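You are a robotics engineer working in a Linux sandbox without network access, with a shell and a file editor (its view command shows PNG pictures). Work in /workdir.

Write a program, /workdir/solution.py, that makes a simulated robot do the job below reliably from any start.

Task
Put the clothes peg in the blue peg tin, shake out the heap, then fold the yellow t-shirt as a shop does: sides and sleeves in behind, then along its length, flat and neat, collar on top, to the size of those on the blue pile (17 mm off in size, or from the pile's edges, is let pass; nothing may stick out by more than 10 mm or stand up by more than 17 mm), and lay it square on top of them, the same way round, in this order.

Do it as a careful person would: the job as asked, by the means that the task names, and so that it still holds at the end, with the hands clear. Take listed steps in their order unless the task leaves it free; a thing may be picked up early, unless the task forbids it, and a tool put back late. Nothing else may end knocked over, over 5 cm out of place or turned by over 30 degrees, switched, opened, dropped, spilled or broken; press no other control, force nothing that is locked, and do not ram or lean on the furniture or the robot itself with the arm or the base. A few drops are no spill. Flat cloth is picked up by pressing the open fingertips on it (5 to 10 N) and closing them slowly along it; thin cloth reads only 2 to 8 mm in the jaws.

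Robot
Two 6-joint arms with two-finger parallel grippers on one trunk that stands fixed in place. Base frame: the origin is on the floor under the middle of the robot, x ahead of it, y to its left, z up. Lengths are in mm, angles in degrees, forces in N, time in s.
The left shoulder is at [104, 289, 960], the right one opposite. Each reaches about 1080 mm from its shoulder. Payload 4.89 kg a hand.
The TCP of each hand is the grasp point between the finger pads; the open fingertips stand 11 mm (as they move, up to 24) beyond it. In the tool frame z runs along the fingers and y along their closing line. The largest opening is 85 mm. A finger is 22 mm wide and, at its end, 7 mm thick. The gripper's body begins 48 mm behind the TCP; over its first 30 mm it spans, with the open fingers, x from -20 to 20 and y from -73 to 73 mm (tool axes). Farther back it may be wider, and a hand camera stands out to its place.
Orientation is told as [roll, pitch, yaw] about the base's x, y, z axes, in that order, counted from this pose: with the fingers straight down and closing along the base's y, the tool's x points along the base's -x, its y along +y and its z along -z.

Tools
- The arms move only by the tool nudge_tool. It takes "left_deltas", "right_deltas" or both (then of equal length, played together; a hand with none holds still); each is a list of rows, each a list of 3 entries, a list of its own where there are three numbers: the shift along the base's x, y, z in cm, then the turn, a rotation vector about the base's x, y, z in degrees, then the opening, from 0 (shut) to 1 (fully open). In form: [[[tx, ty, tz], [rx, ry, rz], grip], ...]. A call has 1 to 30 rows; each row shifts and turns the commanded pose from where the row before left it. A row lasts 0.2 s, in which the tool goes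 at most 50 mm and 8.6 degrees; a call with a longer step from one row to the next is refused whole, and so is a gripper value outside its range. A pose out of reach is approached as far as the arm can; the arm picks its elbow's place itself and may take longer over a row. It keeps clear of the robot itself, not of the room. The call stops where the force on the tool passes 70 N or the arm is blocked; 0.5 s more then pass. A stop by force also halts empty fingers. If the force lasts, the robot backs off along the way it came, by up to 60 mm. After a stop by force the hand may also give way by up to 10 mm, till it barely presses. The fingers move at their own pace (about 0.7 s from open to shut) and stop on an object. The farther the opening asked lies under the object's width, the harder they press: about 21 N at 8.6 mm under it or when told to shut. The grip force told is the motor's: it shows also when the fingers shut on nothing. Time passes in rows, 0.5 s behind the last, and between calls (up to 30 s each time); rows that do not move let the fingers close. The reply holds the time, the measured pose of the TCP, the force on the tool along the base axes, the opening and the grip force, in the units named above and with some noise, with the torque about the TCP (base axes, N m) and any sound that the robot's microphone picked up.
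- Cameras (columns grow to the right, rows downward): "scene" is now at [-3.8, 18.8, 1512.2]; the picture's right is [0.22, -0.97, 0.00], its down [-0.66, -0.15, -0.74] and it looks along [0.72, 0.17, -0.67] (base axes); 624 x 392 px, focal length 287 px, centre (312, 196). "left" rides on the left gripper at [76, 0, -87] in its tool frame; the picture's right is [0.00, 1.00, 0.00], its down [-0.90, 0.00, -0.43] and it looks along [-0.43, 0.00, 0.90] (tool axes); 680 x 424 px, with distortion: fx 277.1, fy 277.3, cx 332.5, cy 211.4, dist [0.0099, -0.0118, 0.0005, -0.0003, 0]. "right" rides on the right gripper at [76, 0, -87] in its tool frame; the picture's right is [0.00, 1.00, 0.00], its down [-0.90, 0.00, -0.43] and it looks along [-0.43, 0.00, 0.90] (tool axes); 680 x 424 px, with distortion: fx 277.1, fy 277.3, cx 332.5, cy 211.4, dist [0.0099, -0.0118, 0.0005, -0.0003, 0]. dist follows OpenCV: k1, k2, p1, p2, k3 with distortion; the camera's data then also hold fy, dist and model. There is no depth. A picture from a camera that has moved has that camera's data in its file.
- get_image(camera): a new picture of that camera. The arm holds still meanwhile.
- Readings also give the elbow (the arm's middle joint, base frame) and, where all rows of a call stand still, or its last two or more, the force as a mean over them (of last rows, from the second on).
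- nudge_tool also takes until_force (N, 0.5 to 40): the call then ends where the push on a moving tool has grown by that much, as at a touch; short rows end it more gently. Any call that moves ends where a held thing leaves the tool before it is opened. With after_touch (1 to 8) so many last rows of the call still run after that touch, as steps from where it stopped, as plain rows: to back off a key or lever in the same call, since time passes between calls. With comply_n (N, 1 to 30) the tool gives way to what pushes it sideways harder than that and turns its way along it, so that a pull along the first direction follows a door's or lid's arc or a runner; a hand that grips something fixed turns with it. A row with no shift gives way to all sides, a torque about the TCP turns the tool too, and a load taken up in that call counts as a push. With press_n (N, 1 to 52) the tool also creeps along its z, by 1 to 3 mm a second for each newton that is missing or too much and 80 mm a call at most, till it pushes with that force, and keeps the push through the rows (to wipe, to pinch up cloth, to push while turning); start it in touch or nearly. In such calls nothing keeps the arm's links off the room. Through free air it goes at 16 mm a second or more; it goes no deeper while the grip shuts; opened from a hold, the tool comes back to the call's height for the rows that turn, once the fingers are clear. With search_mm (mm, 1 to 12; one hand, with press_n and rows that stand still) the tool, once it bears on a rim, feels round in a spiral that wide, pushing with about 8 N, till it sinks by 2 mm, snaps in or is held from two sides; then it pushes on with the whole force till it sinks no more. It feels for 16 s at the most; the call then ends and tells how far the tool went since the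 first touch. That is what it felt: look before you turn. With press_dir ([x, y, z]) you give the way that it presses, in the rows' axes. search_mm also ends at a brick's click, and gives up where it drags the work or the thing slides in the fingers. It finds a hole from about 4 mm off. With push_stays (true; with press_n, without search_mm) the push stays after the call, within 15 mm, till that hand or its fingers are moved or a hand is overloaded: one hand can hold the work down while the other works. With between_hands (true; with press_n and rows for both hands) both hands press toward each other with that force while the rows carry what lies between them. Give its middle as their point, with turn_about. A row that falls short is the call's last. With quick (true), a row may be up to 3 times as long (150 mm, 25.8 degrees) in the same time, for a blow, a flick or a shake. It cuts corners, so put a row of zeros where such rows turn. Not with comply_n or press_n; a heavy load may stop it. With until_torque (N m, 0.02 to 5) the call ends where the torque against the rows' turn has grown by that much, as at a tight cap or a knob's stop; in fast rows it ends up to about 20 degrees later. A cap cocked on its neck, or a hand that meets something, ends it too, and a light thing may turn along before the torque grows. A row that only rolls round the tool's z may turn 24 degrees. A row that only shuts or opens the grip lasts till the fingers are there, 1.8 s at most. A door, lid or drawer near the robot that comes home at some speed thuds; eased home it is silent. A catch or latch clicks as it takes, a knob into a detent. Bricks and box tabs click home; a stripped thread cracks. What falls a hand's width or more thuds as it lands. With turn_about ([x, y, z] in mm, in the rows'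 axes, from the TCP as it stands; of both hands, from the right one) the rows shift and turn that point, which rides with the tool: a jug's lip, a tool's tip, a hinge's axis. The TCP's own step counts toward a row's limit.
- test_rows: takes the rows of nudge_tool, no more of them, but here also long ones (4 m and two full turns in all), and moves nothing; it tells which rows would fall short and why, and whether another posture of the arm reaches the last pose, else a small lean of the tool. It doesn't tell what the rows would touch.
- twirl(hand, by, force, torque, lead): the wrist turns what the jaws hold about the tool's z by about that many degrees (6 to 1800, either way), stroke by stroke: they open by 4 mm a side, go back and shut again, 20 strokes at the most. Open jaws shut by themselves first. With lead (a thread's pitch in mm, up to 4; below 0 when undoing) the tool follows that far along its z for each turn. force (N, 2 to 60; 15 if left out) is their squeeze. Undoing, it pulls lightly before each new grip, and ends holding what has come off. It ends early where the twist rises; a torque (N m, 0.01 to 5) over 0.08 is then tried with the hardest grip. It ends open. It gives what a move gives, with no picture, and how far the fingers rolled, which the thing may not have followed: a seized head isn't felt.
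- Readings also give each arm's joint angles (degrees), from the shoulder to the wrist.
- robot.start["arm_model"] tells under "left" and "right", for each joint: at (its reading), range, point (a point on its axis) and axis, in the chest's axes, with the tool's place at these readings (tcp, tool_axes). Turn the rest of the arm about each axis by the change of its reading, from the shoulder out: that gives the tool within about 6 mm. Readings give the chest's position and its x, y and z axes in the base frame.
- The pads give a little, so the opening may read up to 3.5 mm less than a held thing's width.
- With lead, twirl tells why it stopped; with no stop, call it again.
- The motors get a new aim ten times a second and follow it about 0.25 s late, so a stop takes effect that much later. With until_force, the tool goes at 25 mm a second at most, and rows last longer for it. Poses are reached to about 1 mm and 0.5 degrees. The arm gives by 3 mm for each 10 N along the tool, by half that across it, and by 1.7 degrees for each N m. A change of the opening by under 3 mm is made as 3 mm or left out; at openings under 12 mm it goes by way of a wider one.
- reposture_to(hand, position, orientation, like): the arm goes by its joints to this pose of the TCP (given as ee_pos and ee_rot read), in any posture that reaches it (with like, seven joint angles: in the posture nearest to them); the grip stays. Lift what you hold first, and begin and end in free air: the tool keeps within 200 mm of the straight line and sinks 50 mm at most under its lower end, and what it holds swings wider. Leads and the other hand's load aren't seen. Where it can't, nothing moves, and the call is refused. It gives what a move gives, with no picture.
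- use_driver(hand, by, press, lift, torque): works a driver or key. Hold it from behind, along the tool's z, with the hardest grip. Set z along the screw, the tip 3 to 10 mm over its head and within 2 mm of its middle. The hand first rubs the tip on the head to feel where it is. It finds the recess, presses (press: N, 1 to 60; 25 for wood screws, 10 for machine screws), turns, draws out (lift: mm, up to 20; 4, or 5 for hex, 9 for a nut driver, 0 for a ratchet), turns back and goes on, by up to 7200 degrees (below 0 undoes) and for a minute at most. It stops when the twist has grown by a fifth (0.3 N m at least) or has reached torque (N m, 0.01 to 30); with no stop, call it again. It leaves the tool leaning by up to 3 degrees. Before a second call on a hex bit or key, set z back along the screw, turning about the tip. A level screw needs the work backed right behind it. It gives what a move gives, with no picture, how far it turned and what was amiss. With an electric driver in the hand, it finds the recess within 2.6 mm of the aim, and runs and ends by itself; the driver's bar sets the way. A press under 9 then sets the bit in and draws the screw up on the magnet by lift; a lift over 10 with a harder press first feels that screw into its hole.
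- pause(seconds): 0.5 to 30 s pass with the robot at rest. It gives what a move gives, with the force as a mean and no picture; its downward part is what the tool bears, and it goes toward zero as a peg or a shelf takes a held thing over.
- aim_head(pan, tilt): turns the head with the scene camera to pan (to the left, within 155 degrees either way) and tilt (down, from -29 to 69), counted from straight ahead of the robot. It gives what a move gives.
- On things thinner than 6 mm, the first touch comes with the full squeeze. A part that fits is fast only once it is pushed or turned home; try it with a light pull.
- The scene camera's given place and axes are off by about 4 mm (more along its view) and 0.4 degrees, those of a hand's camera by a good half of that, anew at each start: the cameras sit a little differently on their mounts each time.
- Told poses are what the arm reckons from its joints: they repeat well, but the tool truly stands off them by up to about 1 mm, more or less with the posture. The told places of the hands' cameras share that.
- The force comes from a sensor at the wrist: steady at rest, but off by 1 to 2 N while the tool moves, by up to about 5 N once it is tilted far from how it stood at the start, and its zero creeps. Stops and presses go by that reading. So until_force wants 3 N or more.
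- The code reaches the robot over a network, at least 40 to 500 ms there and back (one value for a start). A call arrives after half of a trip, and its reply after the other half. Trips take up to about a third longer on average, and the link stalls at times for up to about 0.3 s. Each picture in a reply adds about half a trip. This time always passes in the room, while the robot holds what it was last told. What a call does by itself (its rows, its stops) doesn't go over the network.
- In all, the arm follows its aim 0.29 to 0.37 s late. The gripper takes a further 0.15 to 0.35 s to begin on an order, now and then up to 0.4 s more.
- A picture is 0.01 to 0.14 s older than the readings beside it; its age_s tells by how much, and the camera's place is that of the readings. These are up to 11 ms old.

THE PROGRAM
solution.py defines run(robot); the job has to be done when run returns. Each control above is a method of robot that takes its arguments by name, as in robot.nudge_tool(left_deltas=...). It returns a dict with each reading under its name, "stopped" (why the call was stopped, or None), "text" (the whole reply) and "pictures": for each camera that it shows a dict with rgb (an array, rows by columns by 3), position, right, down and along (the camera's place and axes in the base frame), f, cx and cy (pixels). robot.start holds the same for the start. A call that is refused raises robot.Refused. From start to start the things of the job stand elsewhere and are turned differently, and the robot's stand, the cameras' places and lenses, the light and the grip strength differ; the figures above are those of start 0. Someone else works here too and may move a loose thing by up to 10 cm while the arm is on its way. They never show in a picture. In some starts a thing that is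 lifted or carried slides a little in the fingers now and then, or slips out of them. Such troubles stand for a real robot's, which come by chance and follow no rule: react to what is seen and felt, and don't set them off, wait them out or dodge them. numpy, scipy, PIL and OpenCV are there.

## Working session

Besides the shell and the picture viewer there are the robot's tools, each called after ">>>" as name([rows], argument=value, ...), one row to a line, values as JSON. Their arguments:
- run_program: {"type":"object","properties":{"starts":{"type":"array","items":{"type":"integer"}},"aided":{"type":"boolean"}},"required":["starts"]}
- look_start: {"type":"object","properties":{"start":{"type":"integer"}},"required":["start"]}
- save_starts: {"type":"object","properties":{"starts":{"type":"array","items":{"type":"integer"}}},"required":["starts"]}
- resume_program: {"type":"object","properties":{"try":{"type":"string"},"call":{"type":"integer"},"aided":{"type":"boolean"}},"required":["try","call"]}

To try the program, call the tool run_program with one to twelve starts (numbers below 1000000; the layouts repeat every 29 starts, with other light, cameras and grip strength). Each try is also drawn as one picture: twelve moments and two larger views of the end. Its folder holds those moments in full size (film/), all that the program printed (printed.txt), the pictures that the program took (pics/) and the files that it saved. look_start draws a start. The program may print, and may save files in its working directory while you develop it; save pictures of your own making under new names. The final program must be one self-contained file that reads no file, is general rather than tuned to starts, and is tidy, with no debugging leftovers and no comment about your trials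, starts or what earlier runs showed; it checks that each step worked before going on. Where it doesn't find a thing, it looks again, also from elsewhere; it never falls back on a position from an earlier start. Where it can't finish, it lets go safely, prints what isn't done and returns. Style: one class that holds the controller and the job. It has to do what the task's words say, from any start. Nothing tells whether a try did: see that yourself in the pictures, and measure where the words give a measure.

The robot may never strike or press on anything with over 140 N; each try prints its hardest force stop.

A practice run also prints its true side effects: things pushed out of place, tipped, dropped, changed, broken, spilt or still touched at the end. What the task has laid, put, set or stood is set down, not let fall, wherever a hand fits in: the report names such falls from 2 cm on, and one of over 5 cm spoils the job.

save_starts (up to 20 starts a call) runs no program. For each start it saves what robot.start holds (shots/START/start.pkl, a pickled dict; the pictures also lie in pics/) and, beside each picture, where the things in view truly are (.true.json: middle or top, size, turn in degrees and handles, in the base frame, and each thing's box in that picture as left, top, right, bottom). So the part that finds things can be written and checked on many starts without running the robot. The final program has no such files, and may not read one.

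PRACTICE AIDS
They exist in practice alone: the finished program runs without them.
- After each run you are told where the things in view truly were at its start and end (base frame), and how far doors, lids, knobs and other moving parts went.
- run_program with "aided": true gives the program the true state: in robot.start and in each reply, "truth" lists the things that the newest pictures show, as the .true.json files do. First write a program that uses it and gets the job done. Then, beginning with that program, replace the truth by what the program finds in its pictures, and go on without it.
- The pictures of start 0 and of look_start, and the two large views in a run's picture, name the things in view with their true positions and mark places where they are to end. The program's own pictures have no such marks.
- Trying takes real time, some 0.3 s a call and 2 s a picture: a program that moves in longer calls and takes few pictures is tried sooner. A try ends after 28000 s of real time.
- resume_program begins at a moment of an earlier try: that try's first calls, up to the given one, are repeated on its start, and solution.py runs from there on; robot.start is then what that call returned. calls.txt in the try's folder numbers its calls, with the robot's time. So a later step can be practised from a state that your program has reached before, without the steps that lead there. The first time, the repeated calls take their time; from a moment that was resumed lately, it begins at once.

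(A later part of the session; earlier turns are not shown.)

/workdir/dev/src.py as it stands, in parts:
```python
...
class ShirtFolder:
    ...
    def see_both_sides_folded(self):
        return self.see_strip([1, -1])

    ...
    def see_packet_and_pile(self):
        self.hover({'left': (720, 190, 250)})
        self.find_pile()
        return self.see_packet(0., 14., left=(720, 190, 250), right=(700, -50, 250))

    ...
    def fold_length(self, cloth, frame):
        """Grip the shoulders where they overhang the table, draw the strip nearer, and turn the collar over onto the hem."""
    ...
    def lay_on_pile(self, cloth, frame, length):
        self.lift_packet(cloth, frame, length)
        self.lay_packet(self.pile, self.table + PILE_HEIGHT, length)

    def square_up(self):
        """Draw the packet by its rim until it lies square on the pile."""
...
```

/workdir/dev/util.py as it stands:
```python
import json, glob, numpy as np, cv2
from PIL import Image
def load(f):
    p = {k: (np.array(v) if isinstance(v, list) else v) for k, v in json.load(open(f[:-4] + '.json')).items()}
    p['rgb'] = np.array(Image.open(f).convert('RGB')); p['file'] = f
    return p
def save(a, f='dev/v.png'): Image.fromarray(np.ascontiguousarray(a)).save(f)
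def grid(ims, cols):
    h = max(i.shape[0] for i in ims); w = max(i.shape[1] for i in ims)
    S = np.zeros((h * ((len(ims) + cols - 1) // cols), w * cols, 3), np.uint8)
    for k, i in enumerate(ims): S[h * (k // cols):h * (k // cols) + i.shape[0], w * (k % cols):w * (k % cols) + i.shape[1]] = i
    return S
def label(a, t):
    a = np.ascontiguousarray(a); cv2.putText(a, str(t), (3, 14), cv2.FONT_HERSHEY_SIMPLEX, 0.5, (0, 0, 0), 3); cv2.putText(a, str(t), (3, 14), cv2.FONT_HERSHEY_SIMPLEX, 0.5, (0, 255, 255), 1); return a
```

```bash
cd /workdir; sed -n 780,1132p dev/src.py
```

```text
        if len(voxels) < 30:
            raise RuntimeError('the shirt does not hang from the hand')
        bottom = np.sort(voxels[:, 2])[2]
        low = voxels[voxels[:, 2] < bottom + 8]
        seed = low[np.argmin(np.linalg.norm(low - np.median(low, 0), axis=1))]
        near = voxels[(voxels[:, 2] < bottom + 26) & (np.linalg.norm(voxels[:, :2] - seed[:2], axis=1) < 35)]
        return np.array([*near[:, :2].mean(0), max(bottom, self.table + 160)])

    def bite_lowest(self, hand):
        """Take the lowest end of the shirt that the other hand holds up; tells whether it is held."""
        ahead = tool_axes(self.pose[hand])[0, :, 2]
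        self.move({hand: [dict(at=self.lowest_point(hand) + 10 * UP - 86 * ahead)]})
        bite = self.lowest_point(hand) + 18 * UP + 27 * ahead
        self.move({hand: [dict(at=bite - 70 * ahead), dict(at=bite), dict(grip=0.)]}, step=35.)
        if self.opening(hand) < 0.8:
            self.move({hand: [dict(by=-90 * ahead, grip=1.), self.waiting(hand)]})
            return False
        self.holding.add(hand)
        return True

    def shake_out(self, cloth):
        """Lift the heap by an end, take the end that hangs lowest, shake the shirt between them and lay it down."""
        place, across = self.loose_end(cloth)
        holder = 'left' if place[1] > 60 else 'right'
        self.move({OTHER[holder]: [self.waiting(OTHER[holder])]})
        self.pinch(self.choose_pinch({holder: self.on_floor(place, 2)}, across, strictness=0.2))
        self.move({holder: [dict(by=130 * UP), dict(at=self.HANG, **self.sideways(holder))]})
        for turn in range(5):
            taker = OTHER[holder]
            self.flick([holder], [(0, 0, 90), (0, 0, -90)] * 2 + [(0, 0, 0)] * 3)
            if not self.bite_lowest(taker):
                continue
            if self.held_line()[2] > 385 - 15 * turn:
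                break
            self.move({holder: [dict(grip=1.)]})
            rest = self.waiting(holder)
            self.move({holder: [dict(at=(*rest['at'][:2], self.HANG[2])), rest], taker: [dict(by=150 * UP), dict(at=self.HANG)]})
            holder = taker
        else:
            raise RuntimeError('no two far ends of the shirt were caught')
        middle, _, distance = self.held_line()
        centre_y = max(115., self.pile[1] + 395)
        ways = {hand: [] for hand in HANDS}
        for share in (1 / 3, 2 / 3, 1.):
            centre = middle + share * ((850, centre_y, self.table + 345) - middle)
            arm = distance / 2 * np.array([0, *heading(90 * (1 - share) * SIDE[holder])])
            for hand in HANDS:
                ways[hand].append(dict(at=centre + SIDE[hand] * arm, **self.sideways(hand, 80 - 35 * share)))
        self.move(ways)
        distance = self.pull_taut(6) - 20
        self.flick(HANDS, [(0, -10, 0)] + [(70, 0, 0), (-70, 0, 0), (-70, 0, 0), (70, 0, 0)] * 2 + [(0, 0, 0)] * 3
                   + [(0, -50, 100), (0, 0, 0), (0, 50, -140), (0, -50, 140), (0, 0, 0), (0, 50, -140), (0, 0, 40), (0, 0, 0)])
        self.lay_down(np.array([650., centre_y]), 180., 90., distance, 300., 10.)

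    def lay_by_shoulders(self, cloth, frame, face_up):
        """Lay the shirt out from a hold at its shoulders, which frees the hem."""
        insides = to_table(frame, [(125, 72), (-125, 72)])
        places = [inside + (max(edge_along(cloth, inside, heading(frame[2]), 50), 20) - 22) * heading(frame[2]) for inside in insides]
        self.lay_out(places, frame[2], 360., 0.3, not face_up and abs(wrap(frame[2] + 90)) < 30)

    def lay_by_hem(self, cloth, corners, face_up):
        """Lay the shirt out from a hold at its hem, which frees the collar."""
        along = angle_of(corners[1] - corners[0])
        self.lay_out([within_corner(cloth, corner) for corner in corners], along + 90, 390., 0.15, face_up and abs(along) < 30)

    def flat_frame(self, cloth, motif, corners):
        """The frame of the shirt if it lies spread along the table's edge, face up; else None."""
        if corners is None or area_of(motif) < 1100:
            return None
        middle = GRID[largest(motif)].mean(0)
        angle = angle_of(middle - corners.mean(0))
        guess = np.array([*to_table(np.array([*middle, angle]), -PRINT), angle])
        frame, score = refine_frame(signed_distance(cloth), guess, SHOULDER_WEIGHTS)
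        hem = np.abs(to_shirt(frame, corners))
        flat = score > 0.62 and (np.abs(hem - HEM) < (30, 24)).all() and (np.abs(to_shirt(frame, middle) - PRINT) < 16).all()
        return frame if flat and abs(wrap(frame[2] + 90)) < 25 else None

    def spread(self):
        """Get the shirt to lie flat and face up along the table's edge; gives its frame and its hem's corners."""
        self.robot.aim_head(pan=5, tilt=28)
        tried = self.tried
        for _ in range(40):
            if self.reading['time_s'] > GIVE_UP_TIME:
                break
            try:
                places = dict(left=(695, 310, 370), right=(660, 30, 370)) if tried else dict(left=(830, 250, 300), right=(790, -130, 300))
                cloth, motif = self.look(4., **places)
                face_up = area_of(motif) > 900
                corners, misfit = find_hem(cloth)
                frame = self.flat_frame(cloth, motif, corners)
                if frame is not None and misfit < 6.5:
                    return frame, corners
                frame, score = find_frame(cloth, COLLAR_WEIGHTS)
                choices = ['hem'] * (misfit < 6.5) + ['shoulders'] * (score > 0.595) + ['hem'] * (misfit < 13)
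                if not tried or tried[-1] == 'fold':
                    choices = []
                end_for_end = face_up and misfit < 6.5 and abs(angle_of(corners[1] - corners[0])) < 30
                again = end_for_end or len(set(choices)) == 1
                step = next((step for step in choices if tried[-2:] != [step] * 2 and (again or tried[-1] != step)), 'ends')
                tried.append(step)
                if step == 'hem':
                    self.lay_by_hem(cloth, corners, face_up)
                elif step == 'shoulders':
                    self.lay_by_shoulders(cloth, frame, face_up)
                else:
                    self.shake_out(cloth)
            except RuntimeError:
                self.let_go()
        raise RuntimeError('the shirt did not come to lie flat')

    # ------------------------------------------------------------------ checking the folds

    def expect(self, flaw, *measures):
        """Measures come with their least and greatest values. A flaw starts the folding over, or is noted when time is short."""
        if any(not low <= value <= high for values, low, high in measures for value in np.atleast_1d(values)):
            if self.reading['time_s'] < FUSSY_TIME:
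                raise RuntimeError(flaw)
            self.flaws.append(flaw)

    def see_strip(self, sides):
        """The map of the face-down shirt, and its frame from its hem and from those of its sides that are folded."""
        cloth, motif = self.look(6., left=(780, 220, 330), right=(680, 0, 330))
        frame = np.array([self.edge - OVERHANG, GRID[cloth][:, 1].min() + 100, 180.])
        stations = np.arange(90., 381., 15.)
        frame = centred(frame, stations, np.mean([side_edge(cloth, frame, side, stations) - side * WIDTH / 2 for side in sides], 0))
        hem = end_edge(cloth, frame, 1, range(-70, 71, 20))
        frame = np.array([*to_table(frame, (0, np.median(hem) - HEM[1])), frame[2]])
        if area_of(motif) > 300 or abs(wrap(frame[2] - 180)) > 15 or not 15 < self.edge - frame[0] < 90:
            raise RuntimeError('the shirt does not lie face down across the table')
        self.expect('a side is not folded straight', (np.ptp(hem), 0, 20),
                    *((side * side_edge(cloth, frame, side, np.arange(75., 406., 15.)) - WIDTH / 2, -17, 12) for side in sides))
        return cloth, frame

    def see_one_side_folded(self):
        cloth, frame = self.see_strip([1])
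        self.expect('the open side does not lie flat', (-side_edge(cloth, frame, -1, np.arange(260., 406., 15.)), 135, 180),
                    (-to_shirt(frame, GRID[cloth])[:, 0].min(), 205, 285))
        return cloth, frame

    def see_both_sides_folded(self):
        return self.see_strip([1, -1])

    def see_packet(self, angle, height, **places):
        """The map of the folded shirt whose collar points about this way, its frame level with its collar, and its length."""
        cloth, motif = self.look(height, **places)
        frame = np.array([*(GRID[cloth].mean(0) + 115 * heading(angle)), angle])
        stations = np.arange(55., 196., 14.)
        for _ in range(2):
            frame = centred(frame, stations, np.mean([side_edge(cloth, frame, side, stations) for side in (1, -1)], 0))
        uv = to_shirt(frame, GRID[cloth])
        top, bottom = np.percentile(uv[:, 1], 0.05), end_edge(cloth, frame, 1, range(-70, 71, 20))
        width = np.median(side_edge(cloth, frame, 1, stations) - side_edge(cloth, frame, -1, stations))
        length = np.median(bottom) - top
        if area_of(motif) < 1100 or not 150 < width < 230 or not 185 < length < 270:
            raise RuntimeError('the shirt is not folded with its front on top')
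        self.expect('the folded shirt is off in size', (width - WIDTH, -16, 15), (length - LENGTH, -15, 16))
        self.expect('the folded shirt is not neat', (np.abs(uv[:, 0]).max() - width / 2, -11, 11), (uv[:, 1].max() - np.median(bottom), -11, 11),
                    (to_shirt(frame, GRID[motif].mean(0))[0] - PRINT[0], -25, 25))
        return cloth, np.array([*to_table(frame, (0, top)), frame[2]]), length

    def see_packet_and_pile(self):
        self.hover({'left': (720, 190, 250)})
        self.find_pile()
        return self.see_packet(0., 14., left=(720, 190, 250), right=(700, -50, 250))

    # ------------------------------------------------------------------ folding

    def snap(self):
        pass

    def fold_first_side(self, frame, corners):
        """Lift the shirt by its near fold line and lay it face down, collar to the robot, so that this side falls on its back."""
        self.tried.append('fold')
        far, near = corners
        along = unit(far - near)
        places = {'left': near + (HEM[0] - WIDTH / 2 - 13) * along + 20 * heading(frame[2]), 'right': to_table(frame, (-WIDTH / 2 - 13, 50))}
        self.pinch(self.grasp_for(places, angle_of(along), 0., 1.), 0.52, 2.9)
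        distance = self.hang(335.)
        end = np.array([self.edge + 44 - OVERHANG + distance / 2, -45.])
        profile = ((360, 355), (360, 337), (312, 304), (155, 165), (22, 34), (0, 14))
        self.carry([((*(end + (0, back)), self.table + up), 0., distance, 0.) for back, up in profile], 32.)
        self.move({hand: [dict(grip=0.25), dict(by=(0, -10, 20)), dict(by=(0, -10, 30))] for hand in HANDS})

    def fold_second_side(self, cloth, frame):
        """Take the cuff and the hem's corner of the side that still lies open, and turn it onto the back."""
        uv = to_shirt(frame, GRID[cloth]) * (-1, 1)
        tip = uv[np.argmax(uv @ (1, -0.1))]
        corner = uv[np.argmax(uv @ (1, 1) * (uv[:, 1] > 330))]
        held = {'left': corner + (-14, -15), 'right': tip + (-26, 20)}
        self.pinch(self.choose_pinch({hand: self.on_floor(to_table(frame, held[hand] * (-1, 1)), 1) for hand in HANDS}, frame[2] + 90, strictness=0.5))
        ways = {hand: [] for hand in HANDS}
        for hand, angles, least in (('left', (10, 30, 70, 115, 155, 180), 15.), ('right', (25, 55, 90, 125, 155, 180), 24.)):
            line = WIDTH / 2 + 4
            radius, v = held[hand] - (line, 0)
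            for out, rise in map(heading, angles):
                place = to_table(frame, (-line - (radius - 16 * (out <= 0)) * out, v))
                ways[hand].append(dict(at=(*place, self.table + max(0.8 * radius * rise, least))))
        ways['right'][0]['lean'] = (-26., -14.)      # to pass under the left forearm
        self.move(ways, step=24.)
        self.move({hand: [dict(grip=0.25), dict(by=(0, -12, 4)), dict(by=(0, -14, 8)), dict(by=(0, -10, 30))] for hand in HANDS})

    def fold_length(self, cloth, frame):
        """Grip the shoulders where they overhang the table, draw the strip nearer, and turn the collar over onto the hem."""
        ahead, angle = -heading(frame[2]), wrap(frame[2] - 90)
        depth = (self.edge - 8 - 75 * abs(ahead[1]) - frame[0]) / ahead[0]
        sides = [side_edge(cloth, frame, side, [depth + 28, depth + 43]).mean() for side in (1, -1)]
        middle, distance = to_table(frame, (np.mean(sides), depth)), sides[0] - sides[1] - 36

        def ways(*path):
            return {hand: [dict(at=(*(middle + SIDE[hand] * distance / 2 * heading(angle) + out * ahead), self.table + up), grip=grip,
                                yaw=angle - 90 - 90 * SIDE[hand], lean=-72 * ahead) for out, up, grip in path] for hand in HANDS}

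        self.travel({hand: way[0] for hand, way in ways((-55, 115, 1.)).items()}, after=[dict(by=-132 * UP)])
        self.move(ways((10, -17, 1.), (25, -7, 1.), (25, 46, 1.), (25, 46, 1.)), step=16.)
        self.snap()
        self.move(ways((25, 46, 0.)))
        if any(self.opening(hand) < 0.8 for hand in HANDS):
            self.move(ways((25, 46, 1.), (25, 46, 1.), (25, 46, 1.), (25, 46, 1.), (25, -10, 1.), (-55, -17, 1.)), step=16.)
            raise RuntimeError('the fingers caught no cloth')
        self.holding |= set(HANDS)
        self.snap()
        nearest = self.edge - 107 - middle[0]
        fold, radius = nearest + HEM[1] + 36 - LENGTH - depth, LENGTH - 14 - depth
        path = [(-30, 40, 58), (nearest, 60, 40), (fold - 0.62 * radius, 0.72 * radius, 38), (fold, 0.9 * radius, 25),
                (fold + 0.5 * radius, 0.68 * radius, 10), (fold + radius - 28, 60, -5), (fold + radius, 26, -10)]
        self.carry([((*(middle + out * ahead), self.table + up), angle, distance, -lean * ahead) for out, up, lean in path], 26.)
        self.move({hand: [dict(grip=0.3), dict(by=(*(20 * ahead), 10)), dict(by=(*(45 * ahead), 8)), dict(by=30 * UP)] for hand in HANDS}, step=16.)

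    # ------------------------------------------------------------------ onto the pile

    HOLD, BITE, SPLAY, SWEEP, PRESS = 76., 30., 12., 1., 7.

    def lift_packet(self, cloth, frame, length):
        """Sweep all layers of both sides, below the shoulders, into the fingers, and lift the packet until it hangs."""
        grip, back = (self.BITE + 12) / SPAN, -heading(frame[2])
        outward = {hand: SIDE[hand] * heading(frame[2] + 90) for hand in HANDS}
        rims = {hand: to_table(frame, (side_edge(cloth, frame, SIDE[hand], [self.HOLD])[0], self.HOLD)) for hand in HANDS}
        self.travel({hand: dict(at=(*(rims[hand] - (self.BITE - 12) / 2 * outward[hand]), self.table + 65), yaw=frame[2],
                                lean=self.SPLAY * outward[hand], grip=grip) for hand in HANDS}, after=[dict(by=-45 * UP), dict(by=-15 * UP)])
        sweeps = {hand: np.append(-outward[hand], 0) * grip * SPAN / 2 * self.SWEEP for hand in HANDS}
        self.move({hand: [{}, {}, dict(by=0.3 * sweeps[hand], grip=0.7 * grip), dict(by=0.3 * sweeps[hand], grip=0.4 * grip),
                          dict(by=0.3 * sweeps[hand], grip=0.), {}, {}] for hand in HANDS}, press_n=self.PRESS, press_dir=[0., 0., -1.])
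        if any(self.opening(hand) < 0.8 for hand in HANDS):
            raise RuntimeError('the fingers caught no cloth')
        self.holding |= set(HANDS)
        self.snap()
        middle, angle, distance = self.held_line()
        hanging = length - self.HOLD
        self.carry([(middle + (*(out * back), up), angle, distance, lean * back)
                    for out, up, lean in ((8, 30, 10), (0.7 * hanging, hanging, 20), (hanging, hanging + 70, 25))], 24., splay=self.SPLAY)

    def lay_packet(self, goal, top, length):
        """Lay the hanging packet with its middle at a goal.

        Where the left arm does not reach that far, the packet is laid short and the right hand draws it home.
        """
        ahead, angle, distance, hanging = heading(goal[2]), goal[2] + 90, self.held_line()[2], length - self.HOLD
        profile = ((hanging + 6, hanging + 25, 30), (hanging + 6, hanging + 2, 30), (0.5 * hanging, 0.55 * hanging, 35),
                   (12, 52, 36), (-2, 30, 34), (0, 17, 28))
        for short in np.arange(0., 141., 10.)[:, None] * heading(goal[2] - 55):
            end = goal[:2] + (length / 2 - self.HOLD - 5) * ahead - short
            stations = [((*(end - out * ahead), top + up), angle, distance, -lean * ahead) for out, up, lean in profile]
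            try:
                poses, grips = self.plan(self.carry_ways(stations, self.SPLAY), 22.)
            except RuntimeError:
                continue
            if np.linalg.norm(poses['left'][:, 4:], axis=1).max() < 58:
                break
        else:
            raise RuntimeError('the pile is out of reach')
        self.send(poses, grips)
        self.snap()
        outward = {hand: np.append(SIDE[hand] * heading(angle), 0) for hand in HANDS}
        away = {hand: [dict(grip=0.3), dict(by=14 * outward[hand] + 4 * UP), dict(by=14 * outward[hand] + 12 * UP), dict(by=40 * UP)] for hand in HANDS}
        if short.any():
            self.move({'left': away.pop('left')}, step=14.)
            self.move({'right': [dict(by=(*short, 0))]}, step=8.)
            self.snap()
        self.move(away, step=14.)

    def lay_on_pile(self, cloth, frame, length):
        self.lift_packet(cloth, frame, length)
        self.lay_packet(self.pile, self.table + PILE_HEIGHT, length)

    def square_up(self):
        """Draw the packet by its rim until it lies square on the pile."""
        self.hover({'left': (695, 310, 370)})
        for tries_left in range(4, -1, -1):
            cloth, frame, length = self.see_packet(self.pile[2], PILE_HEIGHT + 12, right=self.over_pile())
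            goal = np.array([*to_table(self.pile, (0, -length / 2)), self.pile[2]])
            corners = [(u, v) for u in (-WIDTH / 2, WIDTH / 2) for v in (0, length)]
            misses = to_table(goal, corners) - to_table(frame, corners)
            worst = np.abs(to_shirt(goal * (0, 0, 1), misses)).max()
            if worst < 10 or not tries_left:
                return self.expect('the shirt does not lie square on the pile', (worst, 0, 14))
            holds = [((side_edge(cloth, frame, side, [v])[0] - 12 * side, v), 90) for side in (1, -1) for v in (70, 115, 160, length - 22)]
            holds += [((u, length - 14), 0) for u in (-45, 0, 45)]
            hold, across = min(holds, key=lambda entry: left_by_drag(frame, goal, length, entry[0]))
            self.pinch(self.choose_pinch({'right': self.on_floor(to_table(frame, hold), 3)}, frame[2] + across), 0.45)
            self.move({'right': [dict(by=8 * UP), dict(by=(*(to_table(goal, hold) - to_table(frame, hold)), 0),
                                                       yaw=self.pose['right'][3] + wrap(goal[2] - frame[2]))]}, step=8.)
            self.move({'right': [dict(grip=0.4), dict(by=15 * UP), dict(by=40 * UP)]})

    # ------------------------------------------------------------------ the job

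    def attempt(self, see, act):
        """Act on what a look shows; after a miss or a slip, let go and look again."""
        for tries_left in (2, 1, 0):
            seen = see()
            try:
                return act(*seen)
            except RuntimeError:
                if not tries_left:
                    raise
                self.let_go()

    def fold_onto_pile(self):
        """Shake out and fold the shirt, from the start again while a step leaves it untidy."""
        for rounds_left in range(7, -1, -1):
            self.flaws = []
            try:
                self.attempt(self.spread, self.fold_first_side)
                self.attempt(self.see_one_side_folded, self.fold_second_side)
                self.attempt(self.see_both_sides_folded, self.fold_length)
                self.attempt(self.see_packet_and_pile, self.lay_on_pile)
                return self.square_up()
            except RuntimeError:
                if not rounds_left or self.reading['time_s'] > GIVE_UP_TIME:
                    raise
                self.let_go()

    def run(self):
        undone = ['the peg in its tin', 'the shirt shaken out, folded and laid on the pile']
        try:
            self.stow_peg()
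            undone.pop(0)
            self.find_pile()
            self.find_edge()
            self.fold_onto_pile()
            undone.pop(0)
        except (RuntimeError, self.robot.Refused) as trouble:
            print('Stopped: %s. Not done: %s.' % (trouble, '; '.join(undone)))
        try:
            self.let_go()
            self.hover({'left': (620, 330, 330), 'right': (620, -200, 330)})
        except (RuntimeError, self.robot.Refused) as trouble:
            print('The hands are not drawn back: %s.' % trouble)
        if not undone:
            print('Not done well: %s.' % '; '.join(sorted(set(self.flaws))) if self.flaws else 'Done.')


def run(robot):
    ShirtFolder(robot).run()
```

```bash
cd /workdir; cat dev/tail.py; cat dev/build.py; cat dev/xb.py; cat dev/variant.py; cat dev/x6.py; cat dev/dry.py; cat dev/lg.sh; cat dev/ev.py
```

```text
# ---------------------------------------------------------------- development only
import re, time, pickle, traceback
STARTS = __STARTS__
def say(*a):
    with open('log.txt', 'a') as f: print(*a, file=f)
def short(v):
    if isinstance(v, np.ndarray): return np.round(v, 1).tolist() if v.size < 12 else '#'
    if isinstance(v, dict): return {k: short(x) for k, x in v.items()} if 'rgb' not in v else 'pic'
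    if isinstance(v, (list, tuple)): return [short(x) for x in v]
    if isinstance(v, (float, np.floating)): return round(float(v), 2)
    return v
def traced(f):
    def g(*a, **k):
        r = f(*a, **k); say('   ', f.__name__, '->', short(r)); return r
    return g
find_frame = traced(find_frame); find_hem = traced(find_hem)
class Spy:
    def __init__(self, robot): self._r = robot; self.n = 0; self.t0 = time.time(); self.shirt = None; self.t = 0
    def __getattr__(self, k):
        f = getattr(self._r, k)
        if k in ('start', 'Refused'): return f
        def g(**kw):
            r = f(**kw); self.n += 1
            for t in r.get('truth') or []:
                if k == 'get_image' and kw['camera'] != 'scene' and t['name'] == 'yellow t-shirt' and t != self.shirt and t['top_z'] < 900:
                    self.shirt = t; say('    TRUTH', self.n, kw, {a: b for a, b in t.items() if a not in ('name', 'box', 'centre')})
            if k == 'nudge_tool':
                self.t = r['time_s']
                note = ' | '.join(l for l in r['text'].split('\n') if not re.match(r'(time_s|left_|right_|chest|head|left joints|right joints)', l))
                say(f"n={self.n} t={r['time_s']:.1f} real={time.time()-self.t0:.0f} rows={[len(v) for a, v in kw.items() if 'deltas' in a]} {[a for a in kw if 'deltas' not in a]} stop={r['stopped']}",
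                    *[f"{h[0].upper()} {r[h+'_ee_pos']} F{r[h+'_wrist_force']} o={r[h+'_opening']}" for h in HANDS], note[:200])
            return r
        return g
class Dev(ShirtFolder):
    limit = 620
    def send(self, poses, grips, **k):
        if self.robot.t > self.limit: raise TimeoutError
        gap = self.clearance({**self.pose, **poses}, {h: max(grips.get(h, [self.grip[h]])) for h in HANDS}).min()
        if gap < 11: say('    GAP', round(gap))
        try: return super().send(poses, grips, **k)
        finally:
            for h in poses:
                e = np.linalg.norm(self.measured(h, 0)[:3] - poses[h][-1][:3])
                if e > 6 and not k: say('    LAG', h, round(e))
    def expect(self, flaw, *measures):
        say('    EXPECT', flaw, [(short(np.min(v)), short(np.max(v))) if np.ndim(v) else short(v) for v, _, _ in measures])
        return super().expect(flaw, *measures)
    def snap(self):
        for c in self.snaps: self.picture(c)
    snaps = ('scene',)
    def pictures_from(self, places):
        self.pics = super().pictures_from(places); return self.pics
    def look(self, *a, **k):
        r = super().look(*a, **k)
        ims = [lay_on_map(p, p['rgb'], self.table + a[0]) for p in self.pics]
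        im = np.where((ims[0][1] & ((GRID[..., 1] > 170) | ~ims[-1][1]))[..., None], ims[0][0], ims[-1][0])
        np.savez_compressed(f'look_{self.robot.n:03d}.npz', cloth=r[0], motif=r[1], im=im.astype(np.uint8), stage=self.stage)
        return r
def staged(name):
    f = getattr(ShirtFolder, name)
    def g(self, *a, **k):
        say('==', name, short(a), short(k), 't=%d' % self.robot.t)
        if not name.startswith('see_'): self.stage = name
        try:
            r = f(self, *a, **k)
            if name.startswith('see_'): say('    ->', short(r))
            if name == 'find_pile': say('    ->', short(self.pile))
            return r
        except RuntimeError as e:
            say('   ERROR', name, e)
            pass
            raise
    setattr(Dev, name, g)
for n in __STAGES__: staged(n)
for n in __TRACED__: setattr(Dev, n, traced(getattr(ShirtFolder, n)))
def run(robot):
    d = Dev(Spy(robot)); d.stage = ''
    s = STARTS.get(tuple(round(x) for x in robot.start['left_ee_pos']), -1)
    __VARIANT__
    try: d.run()
    except Exception as e:
        say(traceback.format_exc()); print('FAILED', d.stage, repr(e)[:90])
    say('pile', short(d.pile), 'edge', short(d.edge), 'tried', d.tried); print('t=%d' % d.robot.t, ''.join(x[0] for x in d.tried))
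import sys, pickle, glob, re
starts = {tuple(round(x) for x in pickle.load(open(f, 'rb'))['left_ee_pos']): int(f.split('/')[1]) for f in glob.glob('shots/*/start.pkl')}
src = open('dev/src.py').read(); t = open('dev/tail.py').read()
has = lambda ns: repr([n for n in ns.split() if f'def {n}(' in src])
t = t.replace('__STARTS__', repr(starts)).replace('__VARIANT__', open('dev/variant.py').read().strip().replace('\n', '\n    '))
t = t.replace('__STAGES__', has('stow_peg take_peg set_peg_down find_pile shake_out lay_by_shoulders lay_by_hem fold_first_side fold_second_side fold_length lay_on_pile let_go square_up see_strip see_packet see_one_side_folded'))
t = t.replace('__TRACED__', has('see_peg_and_tin choose_pinch loose_end lowest_point flat_frame print_faces_head'))
t = t.replace('__POST__', '')
open('solution.py', 'w').write(src + t)
# build an experiment for resume_program: src + tail + dev/NAME.py (defines exp(d))
import sys, subprocess
subprocess.run([sys.executable, 'dev/build.py'], check=True)
s = open('solution.py').read()
s += '''
class Start(dict):
    pass
def run(robot):
    spy = Spy(robot)
    st = dict(robot.start)
    st.setdefault('chest position', [0, 0, 960.])
    st.setdefault('arm_model', {'left': {'point': [np.array([60., 420, 0])]}, 'right': {'point': [np.array([60., -420, 0])]}})
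    spy.start = st
    d = Dev(spy); d.stage = 'exp'; d.limit = 1e9
    for h in HANDS:
        if d.opening(h) < 9: d.grip[h] = 0.
    try: exp(d)
    except Exception as e:
        say(traceback.format_exc()); print('FAILED', d.stage, repr(e)[:200])
''' + open(f'dev/{sys.argv[1]}.py').read()
open('solution.py', 'w').write(s)
compile(s, 'solution.py', 'exec')
say('start', s)
def exp(d):
    import json
    d.find_pile()
    p = d.pile[0]; out = []
    for height, lean in ((250, 10.), (330, 6.)):
        yaw = p[2]; a = heading(yaw)
        pose = np.array([0, 0, 0, yaw, *(-lean * a)])
        off = tool_axes(pose)[0] @ (76, 0, -111)
        d.move({'right': [dict(at=np.array([*p[:2], d.table + 42 + height]) - off, yaw=yaw, lean=-lean * a)]})
        d.move({'right': [{}]})
        r = d.robot.get_image(camera='right')
        out.append([t for t in r['truth'] if 'folded' in t['name']])
    json.dump(dict(truth=out, first=p.tolist()), open('pile.json', 'w'))
# python dev/dry.py stage1,stage2 : test_rows over the mock's recorded paths (run on any start)
import pickle, sys, subprocess
segs = pickle.load(open('/tmp/m/segs.pkl', 'rb')); seen = set(); keep = []
for s in segs:
    if s[0] in sys.argv[1].split(',') and repr(s) not in seen and len(s[1]['left']) > 3: seen.add(repr(s)); keep.append(s)
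print(len(keep), 'segments')
open('dev/xdry.py', 'w').write('SEGS = ' + repr(keep) + '''
def exp(d):
    R = d.robot._r; bad = 0
    d.travel({'left': dict(at=(700, 300, 950), yaw=0., lean=(0., 0.), grip=.3), 'right': dict(at=(700, -150, 950), yaw=0., lean=(0., 0.), grip=.3)})
    for stage, P, G in SEGS:
        for a in range(0, len(P['left']), 27):
            rows = {}
            for h in HANDS:
                seg = np.array(P[h][a:a + 28])
                sh, tu = d.steps(np.vstack([d.pose[h], (d.pose[h] + seg[0]) / 2, seg]))
                rows[h + '_deltas'] = [[(s / 10).tolist(), t.tolist(), float(G[h])] for s, t in zip(sh, tu)]
            try: t = R.test_rows(**rows)['text']
            except R.Refused as e: t = 'refused ' + str(e)
            if 'every row' not in t:
                bad += 1; m = re.search(r'\\(row (\\d+)', t); i = min(len(P['left']) - 1, a + max(0, int(m[1]) - 2)) if m else 0
                print(stage, t[:170].replace('\\n', ' '), P['left'][i], P['right'][i])
    print('bad', bad)
''')
subprocess.run([sys.executable, 'dev/xb.py', 'xdry'])
#!/bin/bash
grep -v "^  File\|^    [a-z~^]*[.~^( ]*[~^]\|^    try\|^    return\|^    raise\|^    self\.\|^    if \|^    d\.\|^$" runs/$1*/log.txt | sed 's/ real=[0-9]*//; s/ stop=None//; s/ \[\] / /' | cut -c1-${2:-330}
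import re, glob, sys
for f in sorted(glob.glob(f'runs/{sys.argv[1]}_start*/log.txt'), key=lambda f: int(re.search(r'start(\d+)', f)[1])):
    out = []; n = 0; stage = ''
    for l in open(f):
        m = re.match(r'n=(\d+) t=([\d.]+).*o=([\d.]+) R .*o=([\d.]+)', l)
        if m:
            n = m[1]
            if 'press_n' in l and stage.startswith(('fold_', 'lay_on')): out.append(f'o={m[3]}/{m[4]}')
        m = re.match(r'== (\w+).* t=(\d+)', l)
        if m and not m[1].startswith('see_'):
            stage = m[1]
            if re.match('fold_|lay_on|square', stage): out.append(f"\n   {stage.replace('fold_', '')}@{m[2]}#{n}")
        if 'EXPECT' in l: out.append(re.sub(r'(\.\d)\d+', r'\1', l[l.index('['):].strip().replace(' ', '')))
        if 'ERROR' in l and 'see_one_side_folded a side' not in l and 'see_one_side_folded the shirt' not in l: out.append('ERR(%s)' % ' '.join(l.split()[1:])[:70])
    print(re.search(r'start(\d+)', f)[1], ' '.join(out))
```

```bash
cd /workdir; python dev/mock.py 2>&1 | tail -12; python dev/dry.py fold_length,lay_on_pile,square_up,fold_first_side; sed -n 90,112p runs/026_start2*/calls.txt | cut -c1-200; bash dev/lg.sh 026_start2/ 260 2>/dev/null | head -0; grep -n "fold_length\|see_strip\|EXPECT\|edge" runs/026_start2/log.txt | head -40
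```

```text
/workdir/dev/mock.py:62: RuntimeWarning: invalid value encountered in cast
  cv2.fillPoly(im, [np.round(np.c_[project(p, P)] * 16).astype(np.int32)], c, shift=4)
Done.
0 sim 220 calls 113 cpu 3.8
Done.
1 sim 274 calls 138 cpu 4.6
Done.
2 sim 251 calls 125 cpu 4.1
Done.
3 sim 242 calls 124 cpu 3.8
91 segments
90 189.8 s nudge_tool
91 191.7 s nudge_tool
92 195.5 s nudge_tool
93 195.6 s get_image
94 195.7 s get_image
95 198.8 s nudge_tool
96 201.5 s nudge_tool
97 206.0 s nudge_tool
98 208.1 s nudge_tool
99 210.6 s nudge_tool
100 210.7 s get_image
101 210.8 s get_image
102 215.3 s nudge_tool
103 216.8 s nudge_tool
104 223.3 s nudge_tool
105 223.3 s get_image
106 228.8 s nudge_tool
107 228.9 s get_image
108 232.3 s nudge_tool
109 235.8 s nudge_tool
110 239.6 s nudge_tool
111 239.7 s get_image
112 242.5 s nudge_tool
114:== see_strip [[1]] {} t=191
117:    EXPECT a side is not folded straight [7.0, (-3.0, 2.5)]
119:    EXPECT the open side does not lie flat [(146.5, 153.5), 240.52]
127:== see_strip [[1, -1]] {} t=208
130:    EXPECT a side is not folded straight [6.0, (-5.5, -0.5), (-7.0, 5.5)]
132:== fold_length ['#', [539.9, 32.3, 181.1]] {} t=210
145:    EXPECT the folded shirt is off in size [3.5, -22.09]
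218:== see_strip [[1]] {} t=388
221:    EXPECT a side is not folded straight [6.0, (-2.5, 3.0)]
223:    EXPECT the open side does not lie flat [(166.5, 168.5), 253.54]
231:== see_strip [[1, -1]] {} t=408
234:    EXPECT a side is not folded straight [6.5, (-4.5, 1.0), (-4.5, 0.0)]
236:== fold_length ['#', [520.9, 27.6, 181.3]] {} t=411
249:    EXPECT the folded shirt is off in size [3.5, -26.86]
376:pile [838.4, -300.2, -3.4] edge 589.13 tried ['ends', 'hem', 'shoulders', 'hem', 'fold', 'ends', 'shoulders', 'fold', 'ends', 'hem', 'shoulders', 'hem']
```

>>> run_program(starts=[2], aided=true)

```text
start 2: the program ran to its end; ended at 11 s after 99 calls; force stops 0; side effects: none; picture: runs/027_start2/film.png
truly, at the start (base frame, mm): clothes peg middle [784.0, 458.0, 745.0], turned -87.0 degrees; peg tin top [920.0, 540.0, 744.0], turned -90.0 degrees; yellow t-shirt middle [813.0, 54.0, 772.0], its own corners (two of the hem, then the upper outer ends) [[734.0, 50.0, 741.0], [806.0, 59.0, 741.0], [862.0, -44.0, 741.0], [758.0, 131.0, 741.0]], the middle of its top edge [897.0, 32.0, 745.0], 20% lying open
truly, at the end (base frame, mm): clothes peg middle [784.0, 458.0, 745.0], turned -87.0 degrees; peg tin top [920.0, 540.0, 744.0], turned -90.0 degrees; yellow t-shirt middle [813.0, 54.0, 772.0], its own corners (two of the hem, then the upper outer ends) [[734.0, 50.0, 741.0], [806.0, 59.0, 741.0], [862.0, -44.0, 741.0], [758.0, 131.0, 741.0]], the middle of its top edge [897.0, 32.0, 745.0], 20% lying open; folded blue t-shirt middle [841.0, -298.0, 771.0], turned -94.0 degrees; folded blue t-shirt middle [851.0, -299.0, 750.0], turned -97.0 degrees; blue peg tin middle [920.0, 540.0, 755.0], turned -90.0 degrees
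bad 0
```

```bash
cd /workdir; grep -n -A1 "== find_pile" runs/026_start2/log.txt | cut -c1-200; sed -n 120,150p runs/026_start2/log.txt | cut -c1-330; python dev/ev.py 026 | head -70; cat dev/stg.py; cat dev/looks.py
```

```text
19:== find_pile [] {} t=19
20-n=14 t=22.1 real=36 rows=[8] [] stop=None L [857.8, 469.8, 1023.6] F[-0.2, -0.1, 0.0] o=84.7 R [737.4, -290.5, 1114.0] F[0.2, 0.6, 0.0] o=85.1 
--
139:== find_pile [] {} t=235
140-n=110 t=239.6 real=2472 rows=[15] [] stop=None L [717.3, 192.2, 1011.4] F[-0.9, -0.2, -0.7] o=85.1 R [758.7, -300.1, 1071.1] F[1.1, 0.6, -0.4] o=85.1 
--
243:== find_pile [] {} t=434
244-n=198 t=438.0 real=5471 rows=[15] [] stop=None L [716.8, 191.4, 1011.1] F[-0.6, -0.4, -0.4] o=85.1 R [759.9, -299.3, 1071.2] F[0.6, 0.5, -0.2] o=84.7 
    -> ['#', [539.1, 32.8, 179.4]]
== fold_second_side ['#', [539.1, 32.8, 179.4]] {} t=195
    choose_pinch -> {'left': [969.3, 162.1, 744.1, -0.6, -20.0, 0.2], 'right': [695.7, 247.9, 744.7, 14.4, -23.2, -6.0]}
n=95 t=198.8 real=2084 rows=[11, 11] [] stop=None L [961.4, 160.9, 766.5] F[0.3, 0.1, 2.3] o=33.6 R [685.4, 245.4, 767.9] F[1.2, 1.3, 3.4] o=34.8 
n=96 t=201.5 real=2122 rows=[3, 3] ['press_n', 'press_dir'] stop=None L [961.1, 159.7, 767.5] F[-0.4, -1.4, 5.8] o=2.5 R [685.8, 245.3, 768.3] F[1.2, 1.1, 7.1] o=2.9 
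n=97 t=206.0 real=2191 rows=[15, 15] [] stop=None L [951.6, 110.2, 775.1] F[-0.4, -0.1, -0.2] o=2.5 R [675.1, 24.0, 782.5] F[1.9, 2.1, 0.9] o=2.9 
n=98 t=208.1 real=2211 rows=[4, 4] [] stop=None L [951.3, 74.5, 817.5] F[-0.2, 0.1, 0.0] o=21.7 R [675.2, -12.1, 824.9] F[2.0, 1.6, 0.4] o=21.7 
== see_strip [[1, -1]] {} t=208
n=99 t=210.6 real=2215 rows=[9, 9] [] stop=None L [775.9, 223.0, 1091.7] F[-0.3, -0.1, -0.6] o=85.1 R [677.3, -1.2, 1091.8] F[0.6, 0.4, -0.1] o=85.1 
    TRUTH 100 {'camera': 'left'} {'corners': [[580.0, 134.0, 745.0], [556.0, -48.0, 746.0], [968.0, -51.0, 751.0], [972.0, 142.0, 749.0]], 'top_z': 766.0, 'own_corners': [[967.0, 115.0, 752.0], [955.0, 22.0, 751.0], [625.0, 79.0, 754.0], [650.0, -3.0, 762.0]], 'lies_open': 0.53, 'neck': [568.0, 54.0, 714.0]}
    EXPECT a side is not folded straight [6.0, (-5.5, -0.5), (-7.0, 5.5)]
    -> ['#', [539.9, 32.3, 181.1]]
== fold_length ['#', [539.9, 32.3, 181.1]] {} t=210
n=102 t=215.3 real=2223 rows=[18, 18] [] stop=None L [492.8, 116.3, 734.4] F[-0.7, 0.0, -1.9] o=77.1 R [498.6, -39.1, 738.2] F[2.8, 3.9, 0.4] o=76.4 
n=103 t=216.8 real=2226 rows=[4, 4] [] stop=None L [563.8, 116.9, 734.7] F[-0.5, -0.1, -2.1] o=77.1 R [568.6, -38.1, 738.3] F[2.0, 3.7, 0.1] o=76.4 
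n=104 t=223.3 real=2289 rows=[3, 3] [] stop=None L [564.0, 117.1, 753.4] F[0.7, 0.2, 2.8] o=4.0 R [568.6, -38.3, 756.2] F[3.4, 3.9, 2.3] o=4.8 
n=106 t=228.8 real=2407 rows=[23, 23] [] stop=None L [816.3, 118.3, 787.3] F[-1.5, -0.2, 0.8] o=3.6 R [819.2, -33.6, 786.9] F[-0.4, -0.8, 0.2] o=4.8 
n=108 t=232.3 real=2463 rows=[9, 9] [] stop=None L [879.6, 120.8, 835.2] F[-1.0, 0.3, -0.4] o=25.6 R [879.8, -34.9, 835.9] F[0.8, 0.1, 0.0] o=25.6 
n=109 t=235.8 real=2467 rows=[14] [] stop=None L [717.0, 192.9, 1011.4] F[0.1, -0.2, -0.3] o=85.1 R [879.9, -35.2, 835.5] F[0.3, -0.2, -0.3] o=25.6 
== find_pile [] {} t=235
n=110 t=239.6 real=2472 rows=[15] [] stop=None L [717.3, 192.2, 1011.4] F[-0.9, -0.2, -0.7] o=85.1 R [758.7, -300.1, 1071.1] F[1.1, 0.6, -0.4] o=85.1 
    TRUTH 111 {'camera': 'right'} {'corners': [[660.0, 131.0, 756.0], [664.0, -58.0, 757.0], [855.0, -64.0, 749.0], [870.0, 133.0, 742.0]], 'top_z': 775.0, 'own_corners': [[864.0, 106.0, 753.0], [846.0, 13.0, 745.0], [786.0, 82.0, 757.0], [761.0, 2.0, 750.0]], 'lies_open': 0.28, 'neck': [850.0, 59.0, 746.0]}
    -> [838.5, -298.8, -3.7]
== see_packet [0.0, 14.0] {'left': [720, 190, 250], 'right': [700, -50, 250]} t=239
n=112 t=242.5 real=2477 rows=[6, 6] [] stop=None L [717.2, 191.9, 1012.5] F[-0.6, -0.2, -0.8] o=85.1 R [697.1, -51.2, 1011.0] F[0.7, 0.2, 0.2] o=85.1 
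    EXPECT the folded shirt is off in size [3.5, -22.09]
   ERROR see_packet the folded shirt is off in size
== let_go [] {} t=242
n=115 t=244.6 real=2483 rows=[1, 1] [] stop=None L [717.2, 191.9, 1012.3] F[-0.4, 0.2, -0.6] o=85.1 R [697.1, -50.2, 1011.2] F[0.7, 0.1, 0.2] o=85.1 
n=117 t=247.2 real=2486 rows=[4, 4] [] stop=None L [692.5, 312.1, 1131.3] F[-0.4, -0.3, -0.3] o=85.1 R [657.3, 29.4, 1130.0] F[0.5, -0.2, -0.5] o=85.1 
    find_hem -> [[[867.3, 128.0], [664.8, 129.6]], 7.52]
0 ERR(lay_by_shoulders the cloth is out of reach) 
   first_side@276#114 o=4.5/4.8 [13.0,(-3.0,1.5)] [(149.0,154.5),244.3] 
   second_side@314#127 o=3.6/3.9 [18.0,(-9.5,-3.5),(-13.0,-2.0)] 
   length@334#134 [10.0,-11.6] [9.6,3.4,-16.3] 
   lay_on_pile@366#147 o=3.6/6.3 
   square_up@385#155 [16.5,-12.3] ERR(see_packet the folded shirt is off in size) ERR(square_up the folded shirt is off in size) ERR(shake_out the fingers caught no cloth) ERR(lay_by_hem the cloth is out of reach) ERR(lay_by_hem the cloth is out of reach) ERR(shake_out the fingers caught no cloth) ERR(lay_by_hem the cloth is out of reach) ERR(lay_by_hem the cloth is out of reach) 
   first_side@567#239 o=3.6/4.8 [3.5,(-4.0,1.5)] [(159.5,163.5),247.8] 
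   second_side@605#253 o=2.4/2.4 [7.0,(-4.0,2.5),(-4.0,3.5)] 
   length@622#260
1 
   first_side@140#64 o=3.6/5.6 [7.5,(-4.0,3.0)] [(153.5,159.5),253.2] 
   second_side@176#77 o=3.1/2.8 [15.0,(-7.0,-2.0),(-6.5,-2.5)] 
   length@193#84 [0.0,-19.5] ERR(see_packet the folded shirt is off in size) 
   first_side@435#185 o=5.3/4.5 [8.5,(-1.5,4.0)] [(154.5,159.5),254.6] 
   second_side@470#198 o=2.8/2.8 [9.5,(-3.5,0.0),(-3.5,0.5)] 
   length@486#205 [-0.5,-22.2] ERR(see_packet the folded shirt is off in size)
2 
   first_side@161#78 o=3.6/4.0 [7.0,(-3.0,2.5)] [(146.5,153.5),240.5] 
   second_side@195#92 o=2.5/2.9 [6.0,(-5.5,-0.5),(-7.0,5.5)] 
   length@210#99 [3.5,-22.0] ERR(see_packet the folded shirt is off in size) 
   first_side@356#167 o=5.1/4.0 [6.0,(-2.5,3.0)] [(166.5,168.5),253.5] 
   second_side@392#180 o=2.9/2.9 [6.5,(-4.5,1.0),(-4.5,0.0)] 
   length@411#187 [3.5,-26.8] ERR(see_packet the folded shirt is off in size)
3 
   first_side@235#91 o=4.4/3.6 [5.0,(-3.0,2.0)] [(155.5,158.5),247.3] 
   second_side@271#104 o=3.6/3.2 [3.5,(-6.0,0.5),(-4.0,1.5)] 
   length@291#111 [3.5,-7.3] [4.2,0.9,-4.5] 
   lay_on_pile@323#124 o=5.2/6.8 ERR(lay_on_pile a move was cut short: stopped in row 23 (right hand): the ) ERR(see_packet the shirt is not folded with its front on top) ERR(shake_out a move was cut short: stopped in row 3 (left hand): the held)
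5 
   first_side@155#64 o=3.9/3.3 [5.5,(-4.0,2.5)] [(158.0,164.5),259.7] 
   second_side@193#77 o=4.8/2.7 [4.5,(-5.5,1.5),(-6.5,2.5)] 
   length@214#84 [11.0,-21.1] ERR(see_packet the folded shirt is off in size) 
   first_side@392#158 o=3.6/3.6 [4.0,(-2.0,1.5)] [(148.0,155.5),251.9] 
   second_side@428#171 o=2.4/3.3 [12.0,(-8.0,-3.0),(-7.0,0.5)] 
   length@449#178 [5.5,-18.9] ERR(see_packet the folded shirt is off in size)
6 
   first_side@300#137 o=6.5/3.1 [5.5,(-2.0,1.5)] [(155.5,159.5),253.0] 
   second_side@336#151 o=3.1/1.6 [9.5,(-5.0,-1.5),(-6.5,2.0)] 
   length@354#158 [2.0,-16.9] ERR(see_packet the folded shirt is off in size) 
   first_side@479#219 o=6.5/5.9 [3.5,(-3.0,2.5)] [(157.5,161.5),254.4] 
   second_side@514#233 o=3.1/2.5 [9.5,(-6.5,-1.0),(-7.0,4.5)] 
   length@533#240 [3.5,-21.6] ERR(see_packet the folded shirt is off in size)
7 ERR(lay_by_hem the cloth is out of reach) 
   first_side@203#96 o=3.5/4.5 [2.0,(-2.0,1.0)] [(148.0,157.5),252.3] 
   second_side@236#110 o=3.2/2.9 [12.0,(-4.0,1.0),(-10.0,3.5)] 
   length@251#117 [5.5,-19.9] ERR(see_packet the folded shirt is off in size) 
   first_side@410#194 o=3.8/3.2 [8.5,(-2.0,0.0)] [(156.5,160.0),248.7] 
   second_side@442#207 o=2.9/3.8 [15.0,(-4.5,1.0),(-3.5,3.5)] 
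   length@460#214 [3.5,-18.3] ERR(see_packet the folded shirt is off in size) 
   first_side@601#278 o=3.5/3.2
8 ERR(lay_by_hem the cloth is out of reach) ERR(lay_by_hem the cloth is out of reach) 
   first_side@183#90 o=3.2/4.0 [17.5,(-1.5,5.0)] [(161.0,166.0),239.4] 
   second_side@218#103 o=3.6/4.8 [16.5,(-3.0,0.0),(-4.0,8.0)] 
   length@236#110 [6.0,-16.1] ERR(see_packet the folded shirt is off in size) 
   first_side@480#218 o=4.0/4.0 [10.0,(-2.0,0.5)] [(163.5,167.5),250.6] 
   second_side@516#231 o=3.6/3.6 [9.5,(-5.0,-1.5),(-4.5,0.0)] 
   length@534#238 [3.5,-11.1] [0.5,0.1,-3.4] 
   lay_on_pile@562#251 o=4.8/3.6 
   square_up@582#260 [4.0,3.6] [13.3,8.7,1.5] ERR(see_packet the folded shirt is not neat) ERR(square_up the folded shirt is not neat)
11 
   first_side@235#109 o=4.3/3.6 [8.0,(-5.5,3.5)] [(143.0,152.5),252.2] 
   second_side@268#122 o=2.6/2.6 [9.5,(-7.0,1.5),(-4.5,6.0)] 
   length@283#129 [3.5,-19.4] ERR(see_packet the folded shirt is off in size) 
   first_side@477#222 o=3.6/3.6 [9.5,(-3.0,1.5)] [(147.5,150.0),240.2] 
   second_side@510#236 o=3.6/4.3 [23.5,(-6.0,-1.0),(-12.5,0.5)] ERR(see_strip a side is not folded straight) ERR(shake_out something slipped out of the fingers)
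12 
   first_side@551#231 o=3.5/4.0 [7.5,(-1.0,2.0)] [(155.0,159.0),246.1] 
   second_side@585#244 o=3.2/3.5 [9.5,(-3.0,0.0),(-6.5,4.0)] 
   length@606#251
15 
import sys,re; sys.path.insert(0,'/workdir')
exec(open('dev/util.py').read())
# python dev/stg.py RUN stage-regex scale cols x0 x1 y0 y1
run, pat, sc, cols = sys.argv[1], sys.argv[2], float(sys.argv[3]), int(sys.argv[4]); x0, x1, y0, y1 = map(int, sys.argv[5:9])
rows=[]
for f in sorted(glob.glob(f'runs/{run}_start*/look_*.npz'), key=lambda f: (int(re.search(r'start(\d+)', f)[1]), f)):
    z=np.load(f)
    if not re.search(pat, str(z['stage'])): continue
    im=z['im'].astype(np.float32); im=np.clip(im*min(2.2,200/np.median(im[z['cloth']][:,0])),0,255).astype(np.uint8)
    im=cv2.resize(im[(x0-500)//2:(x1-500)//2,(y0+640)//2:(y1+640)//2][::-1,::-1],None,fx=sc,fy=sc,interpolation=cv2.INTER_CUBIC if sc > 1 else cv2.INTER_AREA)
    rows.append(label(im, re.search(r'start(\d+)', f)[1] + ' ' + f[-7:-4]))
save(grid(rows,cols))
import sys,re; sys.path.insert(0,'/workdir')
exec(open('dev/util.py').read())
run=sys.argv[1]; starts=sys.argv[2].split(','); first=int(sys.argv[3]) if len(sys.argv)>3 else 1; sc=float(sys.argv[4]) if len(sys.argv)>4 else .8; cols=int(sys.argv[5]) if len(sys.argv)>5 else 7
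rows=[]
for s in starts:
    last=None
    for f in sorted(glob.glob(f'runs/{run}_start{s}/look_*.npz'))[first:]:
        z=np.load(f); im=z['im'].astype(np.float32); im=np.clip(im*min(2.2,200/np.median(im[z['cloth']][:,0])),0,255).astype(np.uint8); im[~z['cloth']]//=2
        same=last is not None and (last^z['cloth']).sum()<150; last=z['cloth']
        if same: continue
        im=cv2.resize(im[20:310,240:580][::-1,::-1],None,fx=sc,fy=sc,interpolation=cv2.INTER_AREA)
        rows.append(label(im,f"{s} {f[-7:-4]} {str(z['stage']).replace('lay_by_','').replace('fold_','')[:8]}"))
save(grid(rows,cols))
```

```bash
cd /workdir; cat > dev/x7.py <<'EOF'
def exp(d):
    d.edge = 589.1; d.pile = np.array([838.5, -298.8, -3.7]); d.snaps = ('scene', 'left', 'right')
    global FUSSY_TIME
    FUSSY_TIME = 0
    d.fold_length(*d.see_both_sides_folded())
    d.lay_on_pile(*d.see_packet_and_pile())
    d.square_up()
    print(d.flaws)
EOF
python dev/xb.py x7
```

```text
(no output)
```

>>> resume_program(try="026_start2", call=99, aided=true)

```text
start 2: the program ran to its end; ended at 264 s after 34 calls; force stops 0; side effects: none; picture: runs/028_start2/film.png
truly, at the start (base frame, mm): clothes peg middle [784.0, 458.0, 745.0], turned -87.0 degrees; peg tin top [920.0, 540.0, 744.0], turned -90.0 degrees; yellow t-shirt middle [813.0, 54.0, 772.0], its own corners (two of the hem, then the upper outer ends) [[734.0, 50.0, 741.0], [806.0, 59.0, 741.0], [862.0, -44.0, 741.0], [758.0, 131.0, 741.0]], the middle of its top edge [897.0, 32.0, 745.0], 20% lying open
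truly, at the end (base frame, mm): clothes peg middle [920.0, 539.0, 749.0], turned -90.0 degrees; peg tin top [920.0, 540.0, 744.0], turned -90.0 degrees; yellow t-shirt middle [826.0, -298.0, 794.0], its own corners (two of the hem, then the upper outer ends) [[931.0, -238.0, 793.0], [916.0, -327.0, 788.0], [855.0, -274.0, 796.0], [791.0, -256.0, 787.0]], the middle of its top edge [941.0, -291.0, 785.0], 28% lying open; folded blue t-shirt middle [841.0, -298.0, 771.0], turned -94.0 degrees; folded blue t-shirt middle [851.0, -299.0, 750.0], turned -97.0 degrees
truly, parts that move: pizza box lid flap turns from 90 (shut) to 0 (open) degrees: 0 at the start, 0 to 0 on the way, 0 at the end; pizza box lid turns from 90 (shut) to 0 (open) degrees: 0 at the start, 0 to 0 on the way, 0 at the end; pizza box right lid wing turns from 90 (shut) to 0 (open) degrees: 0 at the start, 0 to 0 on the way, 0 at the end; pizza box left lid wing turns from 90 (shut) to 0 (open) degrees: 0 at the start, 0 to 0 on the way, 0 at the end
[]
```

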